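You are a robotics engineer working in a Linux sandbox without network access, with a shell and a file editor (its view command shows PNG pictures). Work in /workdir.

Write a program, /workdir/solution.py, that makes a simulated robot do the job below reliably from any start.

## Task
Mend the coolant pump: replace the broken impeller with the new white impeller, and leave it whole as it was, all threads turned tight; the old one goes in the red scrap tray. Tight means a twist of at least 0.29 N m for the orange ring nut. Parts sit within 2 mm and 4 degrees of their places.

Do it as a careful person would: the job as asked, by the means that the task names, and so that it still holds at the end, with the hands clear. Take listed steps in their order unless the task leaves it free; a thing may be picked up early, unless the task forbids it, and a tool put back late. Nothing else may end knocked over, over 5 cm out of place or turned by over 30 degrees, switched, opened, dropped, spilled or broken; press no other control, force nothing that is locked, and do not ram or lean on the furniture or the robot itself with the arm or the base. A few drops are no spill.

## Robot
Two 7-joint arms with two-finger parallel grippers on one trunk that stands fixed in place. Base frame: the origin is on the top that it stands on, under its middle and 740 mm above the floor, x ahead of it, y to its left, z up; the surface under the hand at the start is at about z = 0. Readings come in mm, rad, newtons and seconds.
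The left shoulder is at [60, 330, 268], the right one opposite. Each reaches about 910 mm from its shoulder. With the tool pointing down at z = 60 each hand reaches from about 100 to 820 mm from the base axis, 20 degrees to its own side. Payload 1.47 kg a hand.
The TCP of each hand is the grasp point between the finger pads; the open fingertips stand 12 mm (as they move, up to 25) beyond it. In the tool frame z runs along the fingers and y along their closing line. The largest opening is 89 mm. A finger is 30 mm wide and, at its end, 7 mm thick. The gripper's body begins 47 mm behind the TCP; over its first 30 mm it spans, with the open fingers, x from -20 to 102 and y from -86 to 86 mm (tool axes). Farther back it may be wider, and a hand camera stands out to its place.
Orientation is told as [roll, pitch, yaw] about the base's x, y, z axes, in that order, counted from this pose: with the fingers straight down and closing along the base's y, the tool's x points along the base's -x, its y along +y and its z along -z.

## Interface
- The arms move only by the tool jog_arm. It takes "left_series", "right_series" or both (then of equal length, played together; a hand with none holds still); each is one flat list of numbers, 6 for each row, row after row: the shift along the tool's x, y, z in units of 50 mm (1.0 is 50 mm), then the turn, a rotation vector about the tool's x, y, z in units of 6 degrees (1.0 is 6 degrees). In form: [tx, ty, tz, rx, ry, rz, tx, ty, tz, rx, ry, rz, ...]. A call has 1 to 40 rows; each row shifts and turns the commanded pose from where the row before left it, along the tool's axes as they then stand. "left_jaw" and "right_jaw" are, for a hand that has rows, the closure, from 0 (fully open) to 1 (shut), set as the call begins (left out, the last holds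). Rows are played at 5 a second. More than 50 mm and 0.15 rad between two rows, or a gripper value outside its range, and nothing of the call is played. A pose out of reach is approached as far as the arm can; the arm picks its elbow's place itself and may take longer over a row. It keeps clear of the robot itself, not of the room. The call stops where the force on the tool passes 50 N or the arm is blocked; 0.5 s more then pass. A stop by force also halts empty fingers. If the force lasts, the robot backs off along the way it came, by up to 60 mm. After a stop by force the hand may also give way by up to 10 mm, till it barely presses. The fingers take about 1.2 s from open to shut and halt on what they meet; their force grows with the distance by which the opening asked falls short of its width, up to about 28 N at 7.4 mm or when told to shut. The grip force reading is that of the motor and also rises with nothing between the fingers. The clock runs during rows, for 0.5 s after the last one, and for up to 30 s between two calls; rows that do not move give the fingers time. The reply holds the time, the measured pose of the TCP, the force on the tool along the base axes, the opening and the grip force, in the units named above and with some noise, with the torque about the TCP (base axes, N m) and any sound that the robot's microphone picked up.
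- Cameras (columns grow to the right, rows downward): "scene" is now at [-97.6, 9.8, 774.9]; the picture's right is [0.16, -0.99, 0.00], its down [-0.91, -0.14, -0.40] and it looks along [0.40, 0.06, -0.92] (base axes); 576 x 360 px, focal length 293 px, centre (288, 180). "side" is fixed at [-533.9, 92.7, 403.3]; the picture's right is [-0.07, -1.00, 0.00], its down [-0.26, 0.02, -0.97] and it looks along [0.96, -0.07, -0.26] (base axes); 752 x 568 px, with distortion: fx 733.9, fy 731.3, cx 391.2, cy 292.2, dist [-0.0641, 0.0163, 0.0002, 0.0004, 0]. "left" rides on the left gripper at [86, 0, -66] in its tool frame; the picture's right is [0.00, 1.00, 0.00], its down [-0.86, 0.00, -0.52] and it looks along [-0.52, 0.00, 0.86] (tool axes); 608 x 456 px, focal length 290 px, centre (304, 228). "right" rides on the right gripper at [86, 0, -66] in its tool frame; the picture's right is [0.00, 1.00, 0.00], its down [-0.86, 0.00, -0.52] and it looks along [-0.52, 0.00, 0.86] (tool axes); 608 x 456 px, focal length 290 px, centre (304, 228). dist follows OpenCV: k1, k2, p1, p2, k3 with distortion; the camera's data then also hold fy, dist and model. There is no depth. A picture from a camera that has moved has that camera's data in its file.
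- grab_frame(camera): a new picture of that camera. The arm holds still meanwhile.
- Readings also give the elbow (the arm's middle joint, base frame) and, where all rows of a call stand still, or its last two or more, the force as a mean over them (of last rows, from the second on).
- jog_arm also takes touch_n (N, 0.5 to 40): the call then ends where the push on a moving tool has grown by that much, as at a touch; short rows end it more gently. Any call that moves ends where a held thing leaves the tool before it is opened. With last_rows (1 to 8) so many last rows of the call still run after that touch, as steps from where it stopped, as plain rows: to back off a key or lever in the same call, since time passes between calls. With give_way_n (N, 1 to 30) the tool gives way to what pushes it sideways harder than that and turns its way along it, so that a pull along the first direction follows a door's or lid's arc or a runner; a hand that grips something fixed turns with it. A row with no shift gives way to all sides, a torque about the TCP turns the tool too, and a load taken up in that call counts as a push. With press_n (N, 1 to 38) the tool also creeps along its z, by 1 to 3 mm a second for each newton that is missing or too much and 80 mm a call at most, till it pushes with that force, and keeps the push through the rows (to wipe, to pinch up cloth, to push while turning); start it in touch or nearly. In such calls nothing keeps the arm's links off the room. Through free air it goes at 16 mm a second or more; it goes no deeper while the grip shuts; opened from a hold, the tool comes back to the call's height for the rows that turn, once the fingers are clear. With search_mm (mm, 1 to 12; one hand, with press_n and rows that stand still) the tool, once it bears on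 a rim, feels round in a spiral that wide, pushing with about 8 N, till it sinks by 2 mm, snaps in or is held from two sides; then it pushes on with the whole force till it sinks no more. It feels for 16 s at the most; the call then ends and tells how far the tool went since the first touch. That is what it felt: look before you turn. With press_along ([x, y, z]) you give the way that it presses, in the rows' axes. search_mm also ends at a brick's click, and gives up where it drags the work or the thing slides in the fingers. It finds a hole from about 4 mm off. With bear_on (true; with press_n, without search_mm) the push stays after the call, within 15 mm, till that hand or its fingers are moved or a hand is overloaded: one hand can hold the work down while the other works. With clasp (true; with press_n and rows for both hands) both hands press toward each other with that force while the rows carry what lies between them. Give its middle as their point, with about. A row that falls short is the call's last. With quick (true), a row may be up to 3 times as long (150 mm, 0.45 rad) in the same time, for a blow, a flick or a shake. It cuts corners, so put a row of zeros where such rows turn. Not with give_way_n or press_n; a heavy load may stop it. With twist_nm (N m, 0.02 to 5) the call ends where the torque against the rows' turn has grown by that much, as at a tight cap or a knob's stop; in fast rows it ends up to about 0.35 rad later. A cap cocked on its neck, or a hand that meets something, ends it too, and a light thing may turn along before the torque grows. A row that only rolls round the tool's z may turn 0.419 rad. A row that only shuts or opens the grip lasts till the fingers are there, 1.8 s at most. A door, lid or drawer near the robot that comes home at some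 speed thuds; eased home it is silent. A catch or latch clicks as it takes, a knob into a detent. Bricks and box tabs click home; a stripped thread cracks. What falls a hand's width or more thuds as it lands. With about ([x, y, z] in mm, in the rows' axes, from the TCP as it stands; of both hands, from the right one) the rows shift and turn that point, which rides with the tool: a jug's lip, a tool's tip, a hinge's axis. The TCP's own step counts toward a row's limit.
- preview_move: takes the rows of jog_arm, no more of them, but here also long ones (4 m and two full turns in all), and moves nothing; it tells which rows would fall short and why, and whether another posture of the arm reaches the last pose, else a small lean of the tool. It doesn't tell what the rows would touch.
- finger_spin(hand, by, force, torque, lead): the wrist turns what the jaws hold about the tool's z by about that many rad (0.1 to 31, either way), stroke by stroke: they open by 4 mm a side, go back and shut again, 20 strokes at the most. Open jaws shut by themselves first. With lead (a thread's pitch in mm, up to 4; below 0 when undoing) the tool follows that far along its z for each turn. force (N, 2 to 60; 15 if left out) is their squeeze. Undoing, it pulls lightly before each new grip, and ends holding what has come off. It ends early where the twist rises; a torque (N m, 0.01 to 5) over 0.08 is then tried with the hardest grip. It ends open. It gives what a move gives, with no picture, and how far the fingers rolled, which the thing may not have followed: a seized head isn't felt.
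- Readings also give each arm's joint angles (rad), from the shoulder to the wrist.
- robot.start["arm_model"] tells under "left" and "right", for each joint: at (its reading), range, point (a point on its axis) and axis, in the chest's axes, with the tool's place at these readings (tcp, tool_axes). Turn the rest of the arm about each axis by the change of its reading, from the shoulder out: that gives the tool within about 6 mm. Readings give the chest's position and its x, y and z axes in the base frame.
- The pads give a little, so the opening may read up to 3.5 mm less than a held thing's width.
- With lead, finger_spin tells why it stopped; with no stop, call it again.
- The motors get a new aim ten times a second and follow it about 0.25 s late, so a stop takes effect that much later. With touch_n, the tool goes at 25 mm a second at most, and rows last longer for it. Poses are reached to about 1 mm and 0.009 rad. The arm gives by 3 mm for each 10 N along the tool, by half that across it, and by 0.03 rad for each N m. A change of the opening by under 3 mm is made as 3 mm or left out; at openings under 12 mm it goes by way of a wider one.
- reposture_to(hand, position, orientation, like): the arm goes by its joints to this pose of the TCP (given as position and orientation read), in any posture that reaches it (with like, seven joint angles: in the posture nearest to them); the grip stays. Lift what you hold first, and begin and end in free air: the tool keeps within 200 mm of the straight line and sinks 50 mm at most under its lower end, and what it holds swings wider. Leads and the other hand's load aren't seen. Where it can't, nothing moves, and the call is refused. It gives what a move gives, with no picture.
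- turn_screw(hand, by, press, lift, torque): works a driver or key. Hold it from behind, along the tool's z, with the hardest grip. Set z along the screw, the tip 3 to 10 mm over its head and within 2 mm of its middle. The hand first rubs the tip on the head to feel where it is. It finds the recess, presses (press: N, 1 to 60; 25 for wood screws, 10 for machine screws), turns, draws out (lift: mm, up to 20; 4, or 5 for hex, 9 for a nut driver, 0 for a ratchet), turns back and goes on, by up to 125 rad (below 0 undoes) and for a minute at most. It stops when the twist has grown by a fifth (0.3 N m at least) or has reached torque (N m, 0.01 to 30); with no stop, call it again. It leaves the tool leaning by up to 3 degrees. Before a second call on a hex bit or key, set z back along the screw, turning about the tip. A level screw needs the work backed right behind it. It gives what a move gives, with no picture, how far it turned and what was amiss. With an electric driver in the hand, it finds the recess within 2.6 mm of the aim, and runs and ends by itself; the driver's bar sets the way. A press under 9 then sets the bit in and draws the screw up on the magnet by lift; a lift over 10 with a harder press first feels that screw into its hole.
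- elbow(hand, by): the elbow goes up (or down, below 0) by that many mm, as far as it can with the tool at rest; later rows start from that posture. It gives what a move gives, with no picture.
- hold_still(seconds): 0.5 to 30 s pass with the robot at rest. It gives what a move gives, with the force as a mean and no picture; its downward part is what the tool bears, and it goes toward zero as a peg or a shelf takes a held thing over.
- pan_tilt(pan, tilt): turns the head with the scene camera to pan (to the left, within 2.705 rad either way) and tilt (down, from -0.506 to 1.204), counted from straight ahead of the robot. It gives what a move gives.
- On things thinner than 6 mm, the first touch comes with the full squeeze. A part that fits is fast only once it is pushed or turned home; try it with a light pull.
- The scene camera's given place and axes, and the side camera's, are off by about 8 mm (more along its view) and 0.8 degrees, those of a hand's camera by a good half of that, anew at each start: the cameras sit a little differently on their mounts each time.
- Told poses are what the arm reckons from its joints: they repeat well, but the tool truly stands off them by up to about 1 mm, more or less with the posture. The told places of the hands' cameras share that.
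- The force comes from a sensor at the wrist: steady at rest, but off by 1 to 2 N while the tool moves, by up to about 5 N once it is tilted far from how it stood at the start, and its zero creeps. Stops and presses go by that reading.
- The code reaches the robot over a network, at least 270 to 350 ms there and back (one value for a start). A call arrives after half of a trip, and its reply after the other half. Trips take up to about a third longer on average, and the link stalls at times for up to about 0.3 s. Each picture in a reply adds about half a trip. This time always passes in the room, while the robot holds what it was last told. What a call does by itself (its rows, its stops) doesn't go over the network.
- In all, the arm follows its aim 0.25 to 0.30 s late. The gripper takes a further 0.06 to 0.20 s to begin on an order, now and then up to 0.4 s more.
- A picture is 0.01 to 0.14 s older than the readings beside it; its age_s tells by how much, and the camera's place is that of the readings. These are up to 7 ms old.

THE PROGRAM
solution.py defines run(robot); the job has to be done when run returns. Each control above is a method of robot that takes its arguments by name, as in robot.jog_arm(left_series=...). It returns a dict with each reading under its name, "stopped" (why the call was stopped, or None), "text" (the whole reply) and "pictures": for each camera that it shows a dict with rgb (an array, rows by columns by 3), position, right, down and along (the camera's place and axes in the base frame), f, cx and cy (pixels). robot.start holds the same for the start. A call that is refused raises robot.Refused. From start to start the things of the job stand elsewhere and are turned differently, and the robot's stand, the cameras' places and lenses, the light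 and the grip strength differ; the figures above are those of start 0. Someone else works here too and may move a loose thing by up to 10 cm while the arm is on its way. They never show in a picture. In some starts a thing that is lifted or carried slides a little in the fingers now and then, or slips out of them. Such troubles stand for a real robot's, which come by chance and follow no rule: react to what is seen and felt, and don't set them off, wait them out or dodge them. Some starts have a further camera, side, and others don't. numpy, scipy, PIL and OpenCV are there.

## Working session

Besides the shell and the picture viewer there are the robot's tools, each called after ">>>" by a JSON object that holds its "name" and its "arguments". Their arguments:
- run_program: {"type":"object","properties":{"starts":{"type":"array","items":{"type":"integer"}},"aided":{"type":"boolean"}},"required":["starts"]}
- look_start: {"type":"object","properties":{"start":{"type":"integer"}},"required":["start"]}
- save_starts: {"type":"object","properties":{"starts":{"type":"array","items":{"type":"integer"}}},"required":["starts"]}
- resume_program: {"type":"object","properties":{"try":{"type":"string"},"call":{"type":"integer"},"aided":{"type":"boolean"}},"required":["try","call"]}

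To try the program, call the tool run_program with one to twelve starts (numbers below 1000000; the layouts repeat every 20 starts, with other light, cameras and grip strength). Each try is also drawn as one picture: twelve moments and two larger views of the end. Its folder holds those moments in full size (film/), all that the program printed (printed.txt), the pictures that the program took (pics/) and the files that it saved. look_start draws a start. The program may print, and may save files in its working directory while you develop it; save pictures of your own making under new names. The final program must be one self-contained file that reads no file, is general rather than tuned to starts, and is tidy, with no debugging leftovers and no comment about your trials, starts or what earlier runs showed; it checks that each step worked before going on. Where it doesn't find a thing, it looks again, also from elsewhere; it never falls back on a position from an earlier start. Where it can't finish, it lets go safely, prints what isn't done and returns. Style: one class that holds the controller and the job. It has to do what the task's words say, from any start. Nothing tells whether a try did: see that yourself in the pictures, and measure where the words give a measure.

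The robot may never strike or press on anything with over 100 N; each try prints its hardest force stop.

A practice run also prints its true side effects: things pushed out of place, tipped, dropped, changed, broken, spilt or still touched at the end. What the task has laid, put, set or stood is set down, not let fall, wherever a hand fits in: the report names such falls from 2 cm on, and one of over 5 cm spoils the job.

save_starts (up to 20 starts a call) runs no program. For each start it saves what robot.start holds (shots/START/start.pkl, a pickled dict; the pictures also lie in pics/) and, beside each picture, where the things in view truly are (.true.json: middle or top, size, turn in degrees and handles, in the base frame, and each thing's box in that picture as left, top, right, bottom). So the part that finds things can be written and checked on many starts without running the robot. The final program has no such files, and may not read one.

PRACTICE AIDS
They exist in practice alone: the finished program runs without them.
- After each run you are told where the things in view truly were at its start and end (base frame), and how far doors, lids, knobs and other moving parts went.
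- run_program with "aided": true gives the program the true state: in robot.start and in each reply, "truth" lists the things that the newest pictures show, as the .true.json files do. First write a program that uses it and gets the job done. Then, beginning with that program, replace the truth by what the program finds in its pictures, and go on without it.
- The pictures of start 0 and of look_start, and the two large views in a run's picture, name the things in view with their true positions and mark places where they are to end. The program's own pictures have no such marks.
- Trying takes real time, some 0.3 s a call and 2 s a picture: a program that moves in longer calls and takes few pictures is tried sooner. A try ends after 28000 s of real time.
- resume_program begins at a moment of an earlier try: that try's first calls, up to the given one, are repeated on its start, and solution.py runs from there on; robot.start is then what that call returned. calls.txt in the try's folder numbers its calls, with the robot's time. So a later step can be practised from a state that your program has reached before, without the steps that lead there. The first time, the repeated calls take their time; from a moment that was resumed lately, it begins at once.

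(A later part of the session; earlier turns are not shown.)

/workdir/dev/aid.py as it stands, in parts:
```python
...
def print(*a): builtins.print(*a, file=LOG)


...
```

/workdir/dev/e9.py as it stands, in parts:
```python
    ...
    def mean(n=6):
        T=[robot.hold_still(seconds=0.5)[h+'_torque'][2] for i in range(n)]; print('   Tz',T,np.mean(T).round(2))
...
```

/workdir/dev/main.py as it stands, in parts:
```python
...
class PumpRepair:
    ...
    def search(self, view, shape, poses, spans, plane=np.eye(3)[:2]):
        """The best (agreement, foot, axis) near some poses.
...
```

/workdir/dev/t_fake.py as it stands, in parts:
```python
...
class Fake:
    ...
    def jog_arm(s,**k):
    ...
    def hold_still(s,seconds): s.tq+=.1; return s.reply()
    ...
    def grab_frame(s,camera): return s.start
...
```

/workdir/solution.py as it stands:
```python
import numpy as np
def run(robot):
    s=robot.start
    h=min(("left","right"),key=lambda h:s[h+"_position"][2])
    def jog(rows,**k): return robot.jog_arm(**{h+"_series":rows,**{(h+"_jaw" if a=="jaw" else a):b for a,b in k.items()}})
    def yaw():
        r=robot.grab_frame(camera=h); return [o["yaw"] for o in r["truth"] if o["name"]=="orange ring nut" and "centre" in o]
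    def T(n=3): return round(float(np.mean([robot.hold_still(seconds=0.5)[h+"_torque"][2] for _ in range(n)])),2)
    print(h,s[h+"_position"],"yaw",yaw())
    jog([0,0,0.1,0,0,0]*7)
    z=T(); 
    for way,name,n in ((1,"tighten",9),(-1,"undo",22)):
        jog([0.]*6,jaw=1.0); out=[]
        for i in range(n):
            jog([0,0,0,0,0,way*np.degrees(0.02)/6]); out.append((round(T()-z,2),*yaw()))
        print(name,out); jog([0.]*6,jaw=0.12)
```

>>> {"name": "resume_program", "arguments": {"try": "024_start57", "call": 284, "aided": true}}

```text
start 57: the program ran to its end; ended at 674 s after 164 calls; force stops 0; side effects: none; picture: runs/025_start57/film.png
truly, at the start (base frame, mm): white impeller middle [335.0, -81.0, 27.0], turned -87.0 degrees; grey inlet cover middle [170.0, -50.0, 135.0], turned -90.0 degrees; orange ring nut middle [170.0, -50.0, 120.0], turned -90.0 degrees; red scrap tray top [170.0, 170.0, 4.0], turned -90.0 degrees; leaflet middle [473.0, 185.0, 133.0], turned -73.0 degrees; red scrap tray middle [170.0, 170.0, 15.0], turned -90.0 degrees
truly, at the end (base frame, mm): white impeller middle [170.0, -50.0, 111.0], turned -87.0 degrees; grey inlet cover middle [170.0, -50.0, 135.0], turned -119.0 degrees; orange ring nut middle [170.0, -50.0, 120.0], turned -97.0 degrees; broken impeller middle [172.0, 169.0, 31.0], turned -90.0 degrees; red scrap tray top [170.0, 170.0, 4.0], turned -90.0 degrees; red scrap tray middle [170.0, 170.0, 15.0], turned -90.0 degrees; leaflet middle [473.0, 185.0, 133.0], turned -73.0 degrees
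right [170.4, -51.7, 171.6] yaw [-100.0]
tighten [(0.28, -100.0), (0.47, -101.0), (0.06, -101.0), (0.35, -101.0), (-0.16, -101.0), (0.18, -101.0), (0.17, -101.0), (0.13, -101.0), (-0.05, -101.0)]
undo [(-0.18, -101.0), (-0.07, -100.0), (-0.09, -100.0), (-0.16, -100.0), (0.09, -100.0), (-0.04, -100.0), (0.18, -100.0), (0.01, -100.0), (0.09, -100.0), (0.06, -100.0), (0.2, -100.0), (0.15, -100.0), (-0.36, -100.0), (-0.39, -100.0), (-0.21, -100.0), (-0.49, -99.0), (-0.27, -99.0), (-0.52, -98.0), (-0.29, -98.0), (-0.45, -98.0), (-0.51, -97.0), (-0.32, -97.0)]
```

```bash
cd /workdir; python - <<'E'
import glob,re
R=[]
for f in glob.glob('runs/0[12]*/log.txt'):
    T=[eval(re.search(r'\[.*\]',l).group(0)) for l in open(f) if 'TIGHTEN' in l]
    if T: a=sorted(x for t in T for x in t); R.append((a[-1],a[-3],len(T),f))
R.sort(); print(len(R)); [print(r) for r in R[:6]]; print('max',R[-1]); print('rounds',sorted(r[2] for r in R)[-6:])
E
```

```text
69
(0.44, 0.44, 2, 'runs/022_start47/log.txt')
(0.54, 0.52, 2, 'runs/019_start4/log.txt')
(0.55, 0.51, 2, 'runs/015_start5/log.txt')
(0.59, 0.58, 2, 'runs/020_start29/log.txt')
(0.61, 0.49, 2, 'runs/024_start51/log.txt')
(0.61, 0.52, 2, 'runs/015_start9/log.txt')
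max (0.95, 0.73, 2, 'runs/016_start19/log.txt')
rounds [24, 24, 24, 24, 24, 24]
```

```bash
cd /workdir; grep TIGHTEN runs/022_start47/log.txt runs/024_start51/log.txt | cut -c1-170; tail -4 runs/022_start47/calls.txt; tail -4 runs/024_start51/calls.txt; sed -i 's/for way,name,n in .*/for way,name,n in ((-1,"undo",34),):/' solution.py
```

```text
runs/022_start47/log.txt:#580 t=1067 TIGHTEN True [-0.01, 0.01, 0.18, 0.2, 0.19, 0.23, 0.29, 0.38, 0.44, 0.1, 0.04, 0.4, 0.39]
runs/022_start47/log.txt:#612 t=1105 TIGHTEN True [-0.03, 0.29, 0.17, 0.1, 0.16, 0.36, 0.22, 0.3, -0.13, -0.23, 0.44, 0.27, 0.44]
runs/024_start51/log.txt:#253 t=455 TIGHTEN True [-0.01, 0.19, 0.31, 0.49, 0.3, 0.41, 0.45, 0.1, 0.03, 0.34, 0.13, 0.01, 0.35]
runs/024_start51/log.txt:#285 t=494 TIGHTEN True [-0.01, 0.15, 0.2, 0.06, 0.61, 0.56, 0.14, 0.33, 0.46, 0.34, 0.36, 0.2, 0.09]
614 1107.1 s grab_frame
615 1107.8 s preview_move
616 1110.5 s jog_arm
617 1113.6 s reposture_to
287 496.0 s grab_frame
288 496.7 s preview_move
289 499.3 s jog_arm
290 501.8 s reposture_to
```

>>> {"name": "resume_program", "arguments": {"try": "022_start47", "call": 614, "aided": true}}

```text
start 47: the program ran to its end; ended at 1307 s after 177 calls; force stops 0; side effects: none; picture: runs/026_start47/film.png
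truly, at the start (base frame, mm): white impeller middle [151.0, 103.0, 27.0], turned 39.0 degrees; grey inlet cover middle [156.0, -14.0, 135.0], turned -135.0 degrees; orange ring nut middle [156.0, -14.0, 120.0], turned -135.0 degrees; red scrap tray top [311.0, 142.0, 4.0], turned -135.0 degrees; red scrap tray middle [311.0, 142.0, 15.0], turned -135.0 degrees; leaflet middle [571.0, 21.0, 133.0], turned -123.0 degrees
truly, at the end (base frame, mm): white impeller middle [156.0, -14.0, 111.0], turned 77.0 degrees; grey inlet cover middle [155.0, -14.0, 135.0], turned 79.0 degrees; orange ring nut middle [156.0, -14.0, 120.0], turned -114.0 degrees; red scrap tray top [311.0, 142.0, 4.0], turned -135.0 degrees; red scrap tray middle [311.0, 142.0, 15.0], turned -135.0 degrees; leaflet middle [571.0, 21.0, 133.0], turned -123.0 degrees
left [155.7, -14.3, 171.2] yaw [-126.0]
undo [(0.11, -126.0), (-0.03, -126.0), (-0.04, -126.0), (-0.1, -126.0), (-0.22, -126.0), (-0.42, -125.0), (-0.2, -125.0), (-0.38, -125.0), (-0.35, -124.0), (-0.26, -124.0), (-0.35, -124.0), (-0.13, -124.0), (-0.26, -124.0), (-0.16, -123.0), (-0.18, -123.0), (-0.11, -123.0), (-0.1, -123.0), (0.06, -123.0), (-0.15, -123.0), (-0.13, -123.0), (0.31, -123.0), (0.14, -123.0), (0.24, -123.0), (0.17, -123.0), (-0.11, -123.0), (-0.41, -123.0), (0.11, -122.0), (0.04, -121.0), (0.18, -120.0), (-0.05, -118.0), (-0.19, -117.0), (0.14, -116.0), (-0.15, -115.0), (-0.16, -114.0)]
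```

>>> {"name": "resume_program", "arguments": {"try": "024_start51", "call": 287, "aided": true}}

```text
start 51: the program ran to its end; ended at 695 s after 177 calls; force stops 0; side effects: none; picture: runs/027_start51/film.png
truly, at the start (base frame, mm): white impeller middle [61.0, 82.0, 27.0], turned 72.0 degrees; grey inlet cover middle [226.0, 57.0, 135.0], turned -135.0 degrees; orange ring nut middle [226.0, 57.0, 120.0], turned -135.0 degrees; red scrap tray top [382.0, 212.0, 4.0], turned -135.0 degrees; leaflet middle [622.0, 60.0, 133.0], turned -131.0 degrees; red scrap tray middle [382.0, 212.0, 15.0], turned -135.0 degrees
truly, at the end (base frame, mm): white impeller middle [226.0, 57.0, 111.0], turned 76.0 degrees; grey inlet cover middle [226.0, 57.0, 135.0], turned -136.0 degrees; orange ring nut middle [226.0, 57.0, 120.0], turned -97.0 degrees; broken impeller middle [381.0, 213.0, 31.0], turned -135.0 degrees; red scrap tray top [382.0, 212.0, 4.0], turned -135.0 degrees; red scrap tray middle [382.0, 212.0, 15.0], turned -135.0 degrees; leaflet middle [622.0, 60.0, 133.0], turned -131.0 degrees
left [226.0, 57.0, 171.7] yaw [-116.0]
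undo [(-0.46, -116.0), (-0.26, -116.0), (-0.23, -115.0), (-0.17, -115.0), (-0.1, -115.0), (-0.28, -115.0), (-0.15, -115.0), (0.11, -115.0), (0.09, -115.0), (0.04, -115.0), (-0.06, -115.0), (0.17, -115.0), (0.14, -115.0), (0.22, -115.0), (-0.02, -115.0), (0.36, -115.0), (0.08, -115.0), (0.05, -115.0), (-0.15, -114.0), (-0.3, -113.0), (-0.45, -112.0), (0.07, -111.0), (-0.09, -110.0), (-0.28, -109.0), (-0.36, -108.0), (-0.16, -106.0), (-0.19, -105.0), (-0.13, -104.0), (-0.21, -103.0), (-0.18, -102.0), (-0.13, -101.0), (-0.07, -99.0), (-0.07, -98.0), (-0.01, -97.0)]
```

```bash
cd /workdir; cat > solution.py <<'E'
import numpy as np
def run(robot):
    s=robot.start
    h=min(("left","right"),key=lambda h:s[h+"_position"][2])
    def jog(rows,**k): return robot.jog_arm(**{h+"_series":rows,**{(h+"_jaw" if a=="jaw" else a):b for a,b in k.items()}})
    def yaw():
        r=robot.grab_frame(camera=h); return [o["yaw"] for o in r["truth"] if o["name"]=="orange ring nut" and "centre" in o]
    def T(tag,n=10,sec=0.5):
        R=[robot.hold_still(seconds=sec) for _ in range(n)]; t=[r[h+"_torque"][2] for r in R]
        print(tag,t,"mean %.2f"%np.mean(t),"hand %.1f"%np.degrees(R[-1][h+"_orientation"][2]),"nut",yaw(),R[-1][h+"_grip_width"],R[-1][h+"_grip_force"])
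        return R[-1]
    jog([0,0,0.1,0,0,0]*7)
    T("open",4)
    jog([0.]*6,jaw=1.0); r=T("shut"); print(r["text"]); T("long",4,3.0)
    for i in range(8):
        jog([0,0,0,0,0,np.degrees(0.025)/6]); T("cw")
    T("long",4,3.0)
    jog([0.]*6,jaw=0.12); jog([0.]*6,jaw=1.0)
    for i in range(14):
        jog([0,0,0,0,0,-np.degrees(0.025)/6]); T("ccw")
E
```

```text
(no output)
```

>>> {"name": "resume_program", "arguments": {"try": "024_start51", "call": 287, "aided": true}}

```text
start 51: the program ran to its end; ended at 876 s after 294 calls; force stops 0; side effects: cp nut is still touched; picture: runs/028_start51/film.png
truly, at the start (base frame, mm): white impeller middle [61.0, 82.0, 27.0], turned 72.0 degrees; grey inlet cover middle [226.0, 57.0, 135.0], turned -135.0 degrees; orange ring nut middle [226.0, 57.0, 120.0], turned -135.0 degrees; red scrap tray top [382.0, 212.0, 4.0], turned -135.0 degrees; leaflet middle [622.0, 60.0, 133.0], turned -131.0 degrees; red scrap tray middle [382.0, 212.0, 15.0], turned -135.0 degrees
truly, at the end (base frame, mm): grey inlet cover middle [226.0, 57.0, 135.0], turned -136.0 degrees; orange ring nut middle [226.0, 57.0, 120.0], turned -112.0 degrees; broken impeller middle [381.0, 213.0, 31.0], turned -135.0 degrees; red scrap tray top [382.0, 212.0, 4.0], turned -135.0 degrees; red scrap tray middle [382.0, 212.0, 15.0], turned -135.0 degrees; leaflet middle [622.0, 60.0, 133.0], turned -131.0 degrees
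1, -0.53, -0.44, -0.44, 0.13] mean -0.19 hand 99.7 nut [-115.0] 57.2 26.2
cw [0.42, 0.31, -0.02, 0.05, -0.31, -0.1, -0.17, 0.37, 0.37, -0.23] mean 0.07 hand 98.7 nut [-115.0] 56.8 26.4
cw [0.61, 0.56, 0.53, 0.5, 0.25, -0.14, 0.12, 0.32, -0.1, 0.15] mean 0.28 hand 97.5 nut [-115.0] 57.2 26.7
cw [0.78, 0.46, 0.2, 0.5, 0.33, 0.4, 0.46, 0.2, 0.06, 0.12] mean 0.35 hand 96.0 nut [-115.0] 57.2 27.2
cw [0.2, 0.31, 0.09, 0.49, 0.15, 0.5, 0.47, 0.08, 0.01, 0.07] mean 0.24 hand 94.8 nut [-116.0] 57.2 27.3
cw [0.66, 0.25, 0.54, -0.01, 0.07, 0.44, 0.17, -0.01, 0.3, 0.02] mean 0.24 hand 93.2 nut [-116.0] 57.6 27.7
cw [0.13, 0.28, 0.06, 0.43, -0.07, 0.29, -0.11, 0.33, 0.14, 0.1] mean 0.16 hand 91.5 nut [-116.0] 57.6 28.1
cw [-0.05, -0.08, 0.0, -0.12, 0.03, 0.27, -0.13, -0.09, -0.11, 0.21] mean -0.01 hand 90.2 nut [-116.0] 57.6 28.9
long [0.27, -0.13, 0.18, -0.11] mean 0.05 hand 90.2 nut [-116.0] 57.6 28.2
ccw [0.13, 0.32, 0.32, -0.1, 0.29, -0.09, 0.07, 0.37, 0.11, -0.01] mean 0.14 hand 91.6 nut [-116.0] 57.6 26.8
ccw [0.36, 0.37, 0.03, 0.43, 0.07, 0.11, 0.26, 0.04, 0.4, 0.01] mean 0.21 hand 93.0 nut [-116.0] 57.6 26.3
ccw [0.01, 0.03, -0.02, 0.29, 0.44, 0.46, 0.46, 0.44, 0.46, 0.44] mean 0.30 hand 94.4 nut [-116.0] 57.2 26.3
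ccw [-0.15, -0.08, 0.13, 0.5, 0.17, 0.06, -0.04, -0.04, 0.2, -0.16] mean 0.06 hand 95.8 nut [-116.0] 57.2 25.6
ccw [-0.42, 0.15, 0.34, -0.3, 0.33, 0.33, 0.31, 0.31, 0.09, 0.09] mean 0.12 hand 96.9 nut [-116.0] 56.8 25.3
ccw [-0.57, -0.4, -0.38, 0.09, 0.18, 0.18, 0.19, -0.01, -0.1, 0.11] mean -0.07 hand 98.3 nut [-116.0] 56.8 25.3
ccw [-0.78, -0.58, 0.01, -0.65, -0.19, 0.05, -0.52, -0.05, -0.21, 0.05] mean -0.29 hand 99.6 nut [-116.0] 57.2 25.6
ccw [-0.22, -0.47, -0.18, -0.02, -0.27, -0.02, -0.2, -0.37, -0.42, 0.01] mean -0.22 hand 100.9 nut [-115.0] 57.2 25.7
ccw [-0.44, -0.46, -0.53, -0.17, -0.01, -0.53, -0.08, -0.12, -0.38, -0.23] mean -0.29 hand 102.5 nut [-114.0] 57.2 26.0
ccw [-0.17, -0.51, -0.33, -0.13, 0.03, -0.51, -0.02, -0.5, -0.4, -0.15] mean -0.27 hand 103.6 nut [-114.0] 57.6 26.0
ccw [-0.22, -0.01, 0.02, -0.05, -0.48, -0.24, -0.04, -0.06, -0.33, -0.2] mean -0.16 hand 105.2 nut [-113.0] 57.6 26.6
ccw [-0.26, -0.03, 0.02, -0.22, -0.25, 0.03, -0.43, -0.28, -0.07, -0.41] mean -0.19 hand 106.9 nut [-113.0] 57.6 26.6
ccw [-0.45, -0.21, -0.15, -0.01, -0.4, 0.11, 0.02, 0.15, -0.35, 0.13] mean -0.12 hand 108.3 nut [-112.0] 57.6 27.6
ccw [-0.34, -0.34, 0.12, -0.36, 0.15, -0.36, 0.1, -0.37, -0.26, -0.27] mean -0.19 hand 109.6 nut [-112.0] 58.0 27.5
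```

```bash
cd /workdir; ls runs | head -14 | tr '\n' ' '; echo; for d in $(grep -l "Tz\|turn 0.05" runs/00*/printed.txt runs/01[0-2]*/printed.txt); do echo "== $d"; tail -60 $d | cut -c1-210; done | head -120
```

```text
002_start0 003_start0 004_start0 005_start0 006_start0 007_start0 008_start0 009_start0 010_start0 011_start1 011_start3 012_start0 012_start1 012_start10 
== runs/009_start0/printed.txt
 t 336.4 p [225.8, 56.5, 140.5] o [0.002, -0.003, -2.351] F [-0.6, 0.9, 2.8] T [0.05, 0.0, 0.03] w 58.1 27.7 q [1.824, -0.543, -0.801, 2.672, -0.48, 0.925, 2.194] stop None []
turn 2.20 t 339.2 p [226.0, 55.9, 139.7] o [0.002, 0.003, 1.728] F [0.3, -2.3, 2.4] T [-0.08, -0.09, 0.05] w 58.1 27.4 q [2.201, -0.876, -1.115, 2.628, -0.848, 1.164, 0.288] stop None []
turn 2.20 t 342.1 p [226.1, 56.0, 139.1] o [0.005, 0.001, -0.47] F [2.1, -0.2, 3.0] T [0.14, -0.18, 0.06] w 58.1 27.9 q [2.423, -1.272, -1.194, 2.583, -1.096, 1.513, -1.707] stop None []
   TRUTH [('white im', [226.0, 57.0, 111.0], 121.0, 0), ('grey inl', [227.0, 56.0, 135.0], -136.0, 0), ('orange r', [226.0, 57.0, 125.0], -26.0, 0), ('broken i', [382.0, 212.0, 31.0], -139.0, 0)]
jaw 0.20 t 344.1 p [225.6, 56.5, 137.8] o [-0.003, 0.007, -0.47] F [-0.3, -0.1, 0.1] T [0.01, -0.05, 0.02] w 71.0 0.0 q [2.416, -1.279, -1.199, 2.587, -1.098, 1.508, -1.71] stop None []
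turn -4.40 t 347.5 p [225.3, 56.3, 137.7] o [0.0, 0.0, -2.349] F [-0.2, 0.1, 0.0] T [-0.01, -0.03, 0.02] w 71.0 0.1 q [1.834, -0.538, -0.81, 2.674, -0.485, 0.918, 2.203] stop None []
jaw 0.60 t 349.1 p [225.5, 56.1, 137.9] o [0.0, 0.0, -2.351] F [0.9, -1.0, 0.8] T [-0.02, -0.04, 0.02] w 58.1 28.1 q [1.834, -0.538, -0.81, 2.674, -0.487, 0.918, 2.203] stop None []
turn 2.20 t 352.0 p [225.8, 56.3, 137.1] o [0.002, -0.002, 1.728] F [-1.0, -0.2, 0.5] T [0.04, -0.48, -0.03] w 58.1 27.8 q [2.21, -0.874, -1.126, 2.628, -0.853, 1.164, 0.291] stop None []
turn 2.20 t 354.8 p [226.0, 55.9, 136.8] o [0.0, -0.003, -0.473] F [3.9, -2.3, 0.0] T [-0.07, 0.07, 0.04] w 57.7 28.2 q [2.416, -1.276, -1.199, 2.592, -1.11, 1.504, -1.709] stop None []
   TRUTH [('white im', [226.0, 57.0, 111.0], 121.0, 0), ('grey inl', [227.0, 56.0, 135.0], -136.0, 0), ('orange r', [226.0, 57.0, 123.0], 81.0, 0), ('broken i', [382.0, 212.0, 31.0], -139.0, 0)]
jaw 0.20 t 356.9 p [225.2, 56.2, 136.4] o [-0.005, 0.004, -0.473] F [-0.5, 0.1, -0.1] T [-0.01, -0.07, 0.02] w 70.7 0.1 q [2.414, -1.281, -1.201, 2.592, -1.105, 1.503, -1.712] stop None []
turn -4.40 t 360.3 p [225.3, 56.6, 136.3] o [-0.001, 0.002, -2.356] F [-0.1, -0.1, 0.0] T [0.01, -0.01, 0.02] w 70.7 0.1 q [1.841, -0.538, -0.817, 2.676, -0.49, 0.918, 2.199] stop None []
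jaw 0.60 t 362.0 p [225.6, 56.1, 136.7] o [0.0, 0.002, -2.347] F [0.8, -1.4, 0.7] T [-0.03, -0.07, 0.03] w 57.0 27.5 q [1.84, -0.536, -0.815, 2.674, -0.489, 0.916, 2.206] stop None []
turn 2.20 t 364.8 p [226.0, 56.2, 135.8] o [0.0, -0.004, 1.728] F [-0.1, 0.6, 1.6] T [-0.06, -0.32, 0.0] w 57.0 27.6 q [2.215, -0.876, -1.133, 2.628, -0.86, 1.166, 0.295] stop None []
turn 2.20 t 367.7 p [226.2, 55.9, 134.7] o [-0.002, 0.0, -0.475] F [1.6, -0.8, 0.7] T [-0.6, 0.33, 0.04] w 56.7 27.7 q [2.416, -1.278, -1.206, 2.592, -1.112, 1.501, -1.712] stop None []
   TRUTH [('white im', [226.0, 57.0, 111.0], 121.0, 0), ('grey inl', [227.0, 56.0, 135.0], -136.0, 0), ('orange r', [226.0, 57.0, 122.0], -173.0, 0), ('broken i', [382.0, 212.0, 31.0], -139.0, 0)]
jaw 0.20 t 370.4 p [225.9, 56.1, 134.2] o [-0.002, -0.003, -0.48] F [0.0, -0.1, 0.2] T [0.02, 0.01, 0.02] w 71.0 0.1 q [2.414, -1.278, -1.208, 2.595, -1.115, 1.499, -1.716] stop None []
turn -4.40 t 373.8 p [225.7, 56.7, 134.7] o [-0.002, 0.0, -2.355] F [-0.1, 0.1, 0.1] T [-0.01, -0.02, 0.02] w 71.0 0.1 q [1.847, -0.536, -0.826, 2.677, -0.492, 0.911, 2.201] stop None []
jaw 0.60 t 375.5 p [225.9, 56.4, 135.1] o [-0.002, 0.0, -2.357] F [0.8, -1.0, 0.5] T [0.05, -0.02, 0.01] w 57.7 27.7 q [1.847, -0.536, -0.826, 2.676, -0.494, 0.911, 2.199] stop None []
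turn 2.20 t 378.3 p [226.0, 56.3, 134.4] o [-0.002, 0.0, 1.723] F [0.6, 1.4, 4.3] T [0.08, -0.17, 0.03] w 57.7 27.7 q [2.217, -0.878, -1.136, 2.634, -0.867, 1.161, 0.297] stop None []
turn 2.20 t 381.2 p [226.1, 56.0, 133.6] o [0.003, 0.0, -0.476] F [2.8, 3.2, 5.1] T [-0.23, 0.09, 0.06] w 57.7 28.0 q [2.421, -1.278, -1.21, 2.592, -1.114, 1.503, -1.71] stop None []
   TRUTH [('white im', [226.0, 57.0, 111.0], 121.0, 0), ('grey inl', [227.0, 56.0, 135.0], -136.0, 0), ('orange r', [226.0, 57.0, 120.0], -65.0, 0), ('broken i', [382.0, 212.0, 31.0], -139.0, 0)]
jaw 0.20 t 383.5 p [226.0, 56.1, 133.3] o [0.002, 0.0, -0.473] F [0.1, 0.1, 0.1] T [-0.02, 0.01, 0.02] w 70.7 0.1 q [2.419, -1.276, -1.21, 2.594, -1.114, 1.501, -1.709] stop None []
turn -4.40 t 387.0 p [225.5, 57.0, 133.1] o [-0.002, -0.001, -2.353] F [0.1, 0.4, 0.1] T [-0.05, 0.0, 0.02] w 70.7 0.1 q [1.859, -0.539, -0.841, 2.679, -0.504, 0.909, 2.21] stop None []
jaw 0.60 t 388.4 p [225.9, 56.5, 133.5] o [0.0, -0.001, -2.354] F [0.8, -0.1, 1.0] T [-0.14, 0.01, 0.06] w 58.1 27.8 q [1.857, -0.541, -0.841, 2.679, -0.506, 0.908, 2.21] stop None []
turn 2.20 t 390.5 p [226.0, 56.1, 133.3] o [0.0, -0.002, 2.726] F [-0.2, 0.7, 2.2] T [-0.48, 0.19, -0.12] w 58.1 28.2 q [2.065, -0.686, -1.028, 2.656, -0.693, 1.011, 1.155] stop stopped in row 5 (left hand): th
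      ['stopped in row 5 (left hand): the torque grew by the amount asked; the commanded pose is now the measured one']
   TRUTH [('white im', [226.0, 57.0, 111.0], 121.0, 0), ('grey inl', [227.0, 56.0, 135.0], -136.0, 0), ('orange r', [226.0, 57.0, 120.0], -133.0, 0), ('broken i', [382.0, 212.0, 31.0], -139.0, 0)]
turn 0.05 t 392.5 p [225.8, 56.2, 133.2] o [0.0, -0.002, 2.681] F [0.4, -1.4, 0.0] T [0.4, -0.14, 0.08] w 58.1 27.9 q [2.082, -0.703, -1.044, 2.655, -0.714, 1.023, 1.127] stop None []
turn 0.05 t 394.0 p [225.8, 56.2, 133.1] o [-0.001, 0.0, 2.638] F [0.1, -2.9, 0.0] T [0.26, -0.21, -0.08] w 57.7 27.7 q [2.087, -0.709, -1.045, 2.655, -0.719, 1.028, 1.089] stop None []
turn 0.05 t 395.4 p [225.8, 56.2, 133.0] o [-0.003, 0.0, 2.588] F [0.4, -2.7, 0.3] T [0.12, -0.19, -0.01] w 57.7 28.0 q [2.094, -0.712, -1.051, 2.653, -0.726, 1.031, 1.045] stop None []
turn 0.05 t 396.9 p [225.9, 56.1, 133.0] o [-0.005, 0.002, 2.532] F [-0.3, 2.0, 2.0] T [-0.09, -0.03, 0.31] w 57.7 28.4 q [2.1, -0.717, -1.054, 2.653, -0.733, 1.037, 0.997] stop None []
turn 0.05 t 398.3 p [225.9, 56.1, 133.0] o [-0.002, -0.005, 2.487] F [-0.5, 2.9, 1.7] T [-0.62, 0.24, 0.05] w 57.0 27.9 q [2.11, -0.724, -1.065, 2.648, -0.733, 1.044, 0.951] stop None []
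turn 0.05 t 399.8 p [225.8, 56.2, 132.9] o [-0.002, 0.0, 2.436] F [-0.2, 2.8, 1.6] T [-0.24, 0.27, 0.55] w 56.7 27.7 q [2.121, -0.742, -1.072, 2.649, -0.754, 1.052, 0.918] stop None []
turn 0.05 t 401.2 p [225.8, 56.3, 133.1] o [0.0, 0.0, 2.389] F [0.0, -2.4, 0.1] T [0.2, -0.35, -0.25] w 56.7 27.5 q [2.122, -0.75, -1.075, 2.651, -0.761, 1.056, 0.874] stop None []
turn 0.05 t 402.6 p [225.9, 56.2, 133.1] o [-0.002, 0.0, 2.346] F [0.3, 0.1, 0.4] T [-0.46, 0.34, 0.66] w 56.7 27.9 q [2.129, -0.754, -1.079, 2.648, -0.764, 1.061, 0.834] stop None []
turn 0.05 t 404.1 p [225.9, 56.1, 133.1] o [-0.002, -0.002, 2.304] F [0.4, -0.9, 0.0] T [-0.27, 0.14, 0.79] w 57.0 28.1 q [2.135, -0.759, -1.084, 2.648, -0.77, 1.065, 0.796] stop None []
turn 0.05 t 405.5 p [226.0, 56.0, 133.1] o [-0.002, -0.002, 2.264] F [-1.2, -0.4, 0.3] T [0.01, 0.09, 0.99] w 57.0 28.2 q [2.15, -0.777, -1.096, 2.644, -0.787, 1.08, 0.77] stop None []
turn 0.05 t 407.0 p [226.2, 55.7, 133.0] o [-0.002, -0.002, 2.21] F [-0.3, -0.9, 0.3] T [-0.15, 0.15, 0.84] w 57.7 27.5 q [2.157, -0.784, -1.1, 2.642, -0.794, 1.086, 0.723] stop None []
turn 0.05 t 408.4 p [226.2, 55.7, 133.0] o [-0.002, -0.002, 2.154] F [-0.6, 0.0, 0.1] T [-0.05, -0.04, 0.64] w 58.1 27.7 q [2.162, -0.791, -1.105, 2.641, -0.801, 1.091, 0.67] stop None []
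turn 0.05 t 409.8 p [226.2, 55.6, 132.9] o [-0.002, -0.002, 2.102] F [-0.8, -0.5, 0.1] T [0.0, -0.01, 0.49] w 58.1 27.9 q [2.169, -0.798, -1.108, 2.641, -0.806, 1.096, 0.623] stop None []
turn 0.05 t 411.3 p [226.3, 55.4, 132.8] o [-0.004, -0.001, 2.049] F [-0.3, -0.2, 0.2] T [-0.06, 0.12, 0.44] w 58.1 28.4 q [2.175, -0.805, -1.112, 2.639, -0.813, 1.101, 0.578] stop None []
turn 0.05 t 412.8 p [225.9, 55.7, 132.9] o [-0.003, -0.002, 1.99] F [-0.2, 0.6, 0.6] T [-0.16, 0.04, 0.26] w 57.7 28.1 q [2.189, -0.829, -1.122, 2.639, -0.833, 1.121, 0.534] stop None []
turn 0.05 t 414.2 p [225.9, 55.7, 132.9] o [-0.004, -0.002, 1.944] F [-0.2, 0.2, 0.4] T [-0.1, 0.09, 0.33] w 57.0 28.1 q [2.194, -0.836, -1.124, 2.637, -0.838, 1.126, 0.492] stop None []
turn 0.05 t 415.6 p [226.0, 55.5, 133.0] o [-0.004, -0.002, 1.903] F [-0.3, -1.2, 0.0] T [-0.05, 0.05, 0.64] w 56.7 27.5 q [2.197, -0.84, -1.127, 2.637, -0.841, 1.129, 0.454] stop None []
turn 0.05 t 417.1 p [226.2, 55.2, 132.9] o [-0.003, -0.002, 1.859] F [-0.9, -1.3, 0.7] T [0.03, -0.01, 0.8] w 57.0 28.3 q [2.203, -0.845, -1.131, 2.635, -0.846, 1.133, 0.414] stop None []
turn 0.05 t 418.6 p [226.0, 56.5, 132.9] o [-0.002, -0.002, 1.807] F [-1.3, 3.0, 1.2] T [-0.05, -0.07, 0.79] w 57.7 28.3 q [2.203, -0.855, -1.131, 2.637, -0.852, 1.141, 0.365] stop None []
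turn 0.05 t 420.0 p [226.0, 55.6, 133.0] o [-0.003, -0.004, 1.75] F [0.4, 0.6, -0.1] T [0.01, 0.01, 0.5] w 58.1 27.8 q [2.213, -0.859, -1.138, 2.632, -0.859, 1.147, 0.316] stop None []
turn 0.05 t 421.4 p [226.0, 55.7, 133.0] o [-0.004, -0.002, 1.698] F [-0.6, -0.4, -0.1] T [-0.05, 0.07, 0.63] w 58.1 27.9 q [2.227, -0.881, -1.145, 2.632, -0.876, 1.162, 0.278] stop None []
turn 0.05 t 422.9 p [226.0, 55.8, 133.0] o [0.001, -0.004, 1.647] F [-0.4, 0.2, 0.3] T [-0.06, -0.01, 0.52] w 58.1 27.9 q [2.232, -0.888, -1.152, 2.628, -0.878, 1.171, 0.227] stop None []
turn 0.05 t 424.3 p [226.0, 55.9, 133.0] o [0.0, -0.005, 1.592] F [-0.5, 0.6, 0.3] T [-0.05, -0.15, 0.39] w 57.7 28.4 q [2.238, -0.895, -1.154, 2.627, -0.883, 1.176, 0.178] stop None []
turn 0.05 t 425.8 p [225.9, 55.9, 133.0] o [0.0, -0.005, 1.541] F [0.2, 0.7, 0.3] T [-0.08, -0.08, 0.17] w 57.0 28.2 q [2.241, -0.902, -1.155, 2.627, -0.89, 1.183, 0.133] stop None []
turn 0.05 t 427.2 p [226.0, 56.0, 132.9] o [0.0, -0.007, 1.501] F [-0.5, 2.4, 0.9] T [-0.2, -0.11, 0.2] w 56.7 27.6 q [2.244, -0.908, -1.155, 2.627, -0.894, 1.189, 0.094] stop None []
   TRUTH [('white im', [226.0, 57.0, 111.0], 121.0, 0), ('grey inl', [227.0, 56.0, 135.0], -136.0, 0), ('orange r', [226.0, 57.0, 120.0], -151.0, 0), ('broken i', [382.0, 212.0, 31.0], -139.0, 0)]
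== runs/010_start0/printed.txt
turn 0.60 t 390.1 p [226.0, 56.3, 133.5] o [0.0, -0.002, -2.954] F [4.0, -3.0, 0.0] T [0.15, -0.06, 0.0] w 58.1 27.5 q [1.97, -0.609, -0.946, 2.667, -0.604, 0.956, 1.688] stop None []
   Tz [0.06, -0.01, -0.03, 0.05, 0.04, -0.03] 0.01
finger_spin t 411.9 p [225.6, 56.2, 133.6] o [-0.002, -0.002, 3.14] F [0.1, 0.1, 0.0] T [-0.02, 0.01, 0.02] w 72.4 0.0 q [1.901, -0.562, -0.88, 2.674, -0.538, 0.925, 1.449] stop the twist at the wrist rose to t
      ['fingers rolled: 0.698', 'strokes: 2', 'stopped: the twist at the wrist rose to the torque asked for']
.003, 0.143, 0.695, -0.007, 1.604, -1.998]
right_elbow: [96.8, -291.1, 561.0]
chest position: [0.0, 0.1, 267.9]
chest axes: [[1.0, 0.0, 0.0], [0.0, 1.0, 0.0], [0.0, 0.0, 1.0]]
head pan, tilt: [0.002, 1.148]
fingers rolled: 0.698
strokes: 2
stopped: the twist at the wrist rose to the torque asked for
   TRUTH [('grey inl', [227.0, 56.0, 135.0], -136.0, 0), ('orange r', [226.0, 57.0, 120.0], -144.0, 0), ('broken i', [382.0, 212.0, 31.0], -139.0, 0)]
jaw 0.60 t 414.0 p [225.6, 56.3, 133.6] o [-0.002, -0.002, -3.14] F [-1.4, 3.8, 3.0] T [-0.35, 0.15, 0.32] w 57.0 28.5 q [1.901, -0.56, -0.88, 2.674, -0.538, 0.925, 1.45] stop None []
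turn 0.01 t 415.5 p [225.5, 56.2, 133.3] o [-0.004, -0.002, 3.136] F [-2.0, 3.9, 2.9] T [-0.49, 0.1, 0.59] w 57.0 27.6 q [1.902, -0.559, -0.88, 2.674, -0.536, 0.925, 1.445] stop None []
   Tz [0.01, 0.55, -0.17, 0.15] 0.14
turn 0.01 t 422.1 p [225.3, 55.9, 132.8] o [-0.002, -0.004, 3.126] F [-1.9, 4.3, 1.4] T [-0.57, 0.18, 0.66] w 57.0 27.8 q [1.904, -0.56, -0.883, 2.674, -0.538, 0.923, 1.433] stop None []
   Tz [0.18, 0.35, 0.32, 0.56] 0.35
turn 0.01 t 428.8 p [225.4, 56.0, 132.8] o [-0.004, -0.005, 3.112] F [-2.9, 0.0, 0.1] T [-0.45, 0.07, 0.18] w 57.0 28.1 q [1.908, -0.56, -0.887, 2.672, -0.536, 0.927, 1.419] stop None []
   Tz [0.06, 0.0, 0.0, 0.38] 0.11
turn 0.01 t 435.4 p [225.6, 55.9, 133.0] o [-0.003, -0.004, 3.096] F [-1.7, 1.8, 2.3] T [0.33, -0.06, 0.66] w 57.0 28.1 q [1.908, -0.56, -0.887, 2.672, -0.539, 0.927, 1.407] stop None []
   Tz [0.47, 0.6, 0.24, 0.24] 0.39
turn 0.01 t 442.0 p [225.6, 56.0, 132.9] o [-0.002, -0.003, 3.084] F [-0.2, -2.9, 0.3] T [0.22, -0.17, 0.27] w 57.0 28.5 q [1.909, -0.564, -0.888, 2.674, -0.541, 0.927, 1.395] stop None []
   Tz [0.6, 0.62, 0.55, 0.62] 0.6
turn 0.01 t 448.8 p [225.5, 56.0, 132.8] o [-0.002, -0.003, 3.065] F [0.0, -2.4, 0.3] T [0.49, -0.13, 0.41] w 57.7 28.0 q [1.927, -0.574, -0.906, 2.672, -0.557, 0.934, 1.388] stop None []
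   Tz [0.27, 0.01, 0.09, 0.27] 0.16
   TRUTH [('grey inl', [227.0, 56.0, 135.0], -136.0, 0), ('orange r', [226.0, 57.0, 120.0], -147.0, 0), ('broken i', [382.0, 212.0, 31.0], -139.0, 0)]
turn -0.03 t 455.9 p [225.4, 56.0, 133.2] o [-0.002, -0.005, 3.076] F [-0.2, -0.4, 0.3] T [-0.38, 0.06, -0.14] w 57.0 27.7 q [1.923, -0.574, -0.902, 2.672, -0.552, 0.934, 1.395] stop None []
   Tz [-0.09, 0.55, 0.46, 0.37] 0.32
turn -0.03 t 462.5 p [225.6, 56.0, 132.9] o [-0.002, -0.007, 3.096] F [-2.0, -0.4, 0.2] T [-0.65, 0.15, -0.3] w 57.0 28.1 q [1.918, -0.569, -0.899, 2.67, -0.546, 0.93, 1.41] stop None []
   Tz [-0.32, -0.23, 0.27, 0.39] 0.03
turn -0.03 t 469.1 p [225.4, 56.0, 132.8] o [-0.002, -0.005, 3.117] F [1.2, -3.8, 0.0] T [0.15, -0.12, -0.5] w 56.7 27.6 q [1.913, -0.565, -0.894, 2.672, -0.543, 0.929, 1.429] stop None []
   Tz [-0.04, 0.37, -0.33, 0.32] 0.08
turn -0.03 t 476.5 p [225.4, 55.9, 132.6] o [0.0, 0.0, -3.138] F [0.7, -3.2, -0.3] T [0.73, 0.07, -0.06] w 56.7 27.9 q [1.902, -0.562, -0.88, 2.677, -0.543, 0.922, 1.457] stop None []
   Tz [0.09, -0.32, 0.21, -0.38] -0.1
turn -0.03 t 483.2 p [225.3, 56.0, 133.7] o [-0.002, -0.002, -3.121] F [-1.0, -4.2, 0.1] T [0.48, 0.05, -0.46] w 57.0 27.9 q [1.899, -0.56, -0.876, 2.674, -0.534, 0.925, 1.47] stop None []
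   Tz [-0.06, 0.12, -0.03, 0.08] 0.03
turn -0.03 t 489.8 p [225.6, 56.0, 133.8] o [-0.004, -0.002, -3.089] F [0.3, -1.7, 0.2] T [0.74, 0.2, -0.17] w 57.0 27.7 q [1.892, -0.553, -0.869, 2.674, -0.527, 0.923, 1.494] stop None []
   Tz [-0.26, -0.38, -0.22, 0.0] -0.22
turn -0.03 t 496.8 p [225.5, 56.0, 134.0] o [-0.003, -0.002, -3.063] F [-1.9, 4.5, 2.7] T [-0.47, -0.08, -0.21] w 57.0 28.1 q [1.885, -0.55, -0.862, 2.672, -0.522, 0.923, 1.517] stop None []
   Tz [-0.01, -0.15, 0.09, -0.24] -0.08
turn -0.03 t 503.4 p [225.4, 56.0, 133.7] o [-0.002, 0.0, -3.038] F [2.0, -3.2, -1.2] T [-0.21, -0.21, -0.35] w 57.0 28.1 q [1.878, -0.548, -0.855, 2.676, -0.518, 0.918, 1.539] stop None []
   Tz [0.07, -0.08, 0.2, -0.14] 0.01
turn -0.03 t 510.1 p [225.4, 56.0, 133.8] o [-0.001, 0.0, -3.011] F [-0.2, 2.0, 0.1] T [0.27, 0.21, 0.15] w 56.7 27.9 q [1.871, -0.545, -0.848, 2.676, -0.513, 0.916, 1.562] stop None []
   Tz [0.17, -0.09, 0.14, -0.01] 0.05
turn -0.03 t 516.7 p [225.3, 55.9, 133.9] o [-0.002, 0.0, -2.983] F [-2.1, 4.0, 1.6] T [-0.61, -0.12, -0.15] w 56.7 28.0 q [1.864, -0.541, -0.843, 2.676, -0.506, 0.915, 1.585] stop None []
   Tz [-0.16, 0.21, 0.23, -0.06] 0.06
   TRUTH [('grey inl', [227.0, 56.0, 135.0], -136.0, 0), ('orange r', [226.0, 57.0, 120.0], -137.0, 0), ('broken i', [382.0, 212.0, 31.0], -139.0, 0)]
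```

```bash
cd /workdir && ls dev runs | head -80 && wc -l dev/main.py solution.py && cat dev/mk.sh
```

```text
dev:
aid.py
e1.py
e2.py
e3.py
e4.py
e5.py
e6.py
e7.py
e8.py
e9.py
ed.py
fit0.py
fit1.py
lab1.py
lib.py
main.py
main_v1.py
main_v2a.py
main_v2b.py
main_v2c.py
main_v3a.py
main_v3b.py
main_v3c.py
mk.sh
model0.py
mont.py
pp.sh
rep.sh
sh.py
t_col.py
t_colour.py
t_fake.py
t_fit.py
t_ins.py
t_load.py
t_pump.py
t_scan.py
t_scan2.py
t_scene.py
t_tray.py

runs:
002_start0
003_start0
004_start0
005_start0
006_start0
007_start0
008_start0
009_start0
010_start0
011_start1
011_start3
012_start0
012_start1
012_start10
012_start11
012_start2
012_start3
012_start4
012_start5
012_start6
012_start7
012_start8
012_start9
013_start10
013_start12
013_start13
013_start14
013_start15
013_start16
013_start17
013_start18
013_start19
013_start5
014_start12
014_start13
014_start14
014_start15
 1575 dev/main.py
   20 solution.py
 1595 total
#!/bin/bash
# mk.sh DROPS WHICH SEED MODE(mix|pump|near)
cd /workdir; (cat dev/main.py; echo "DROPS, WHICH, SEED, MODE = ${1:-0}, [${2:-0,1,2,3,4,5}], ${3:-0}, '${4:-mix}'"; cat dev/aid.py) > solution.py; python3 -c "import ast;ast.parse(open('solution.py').read())"
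```

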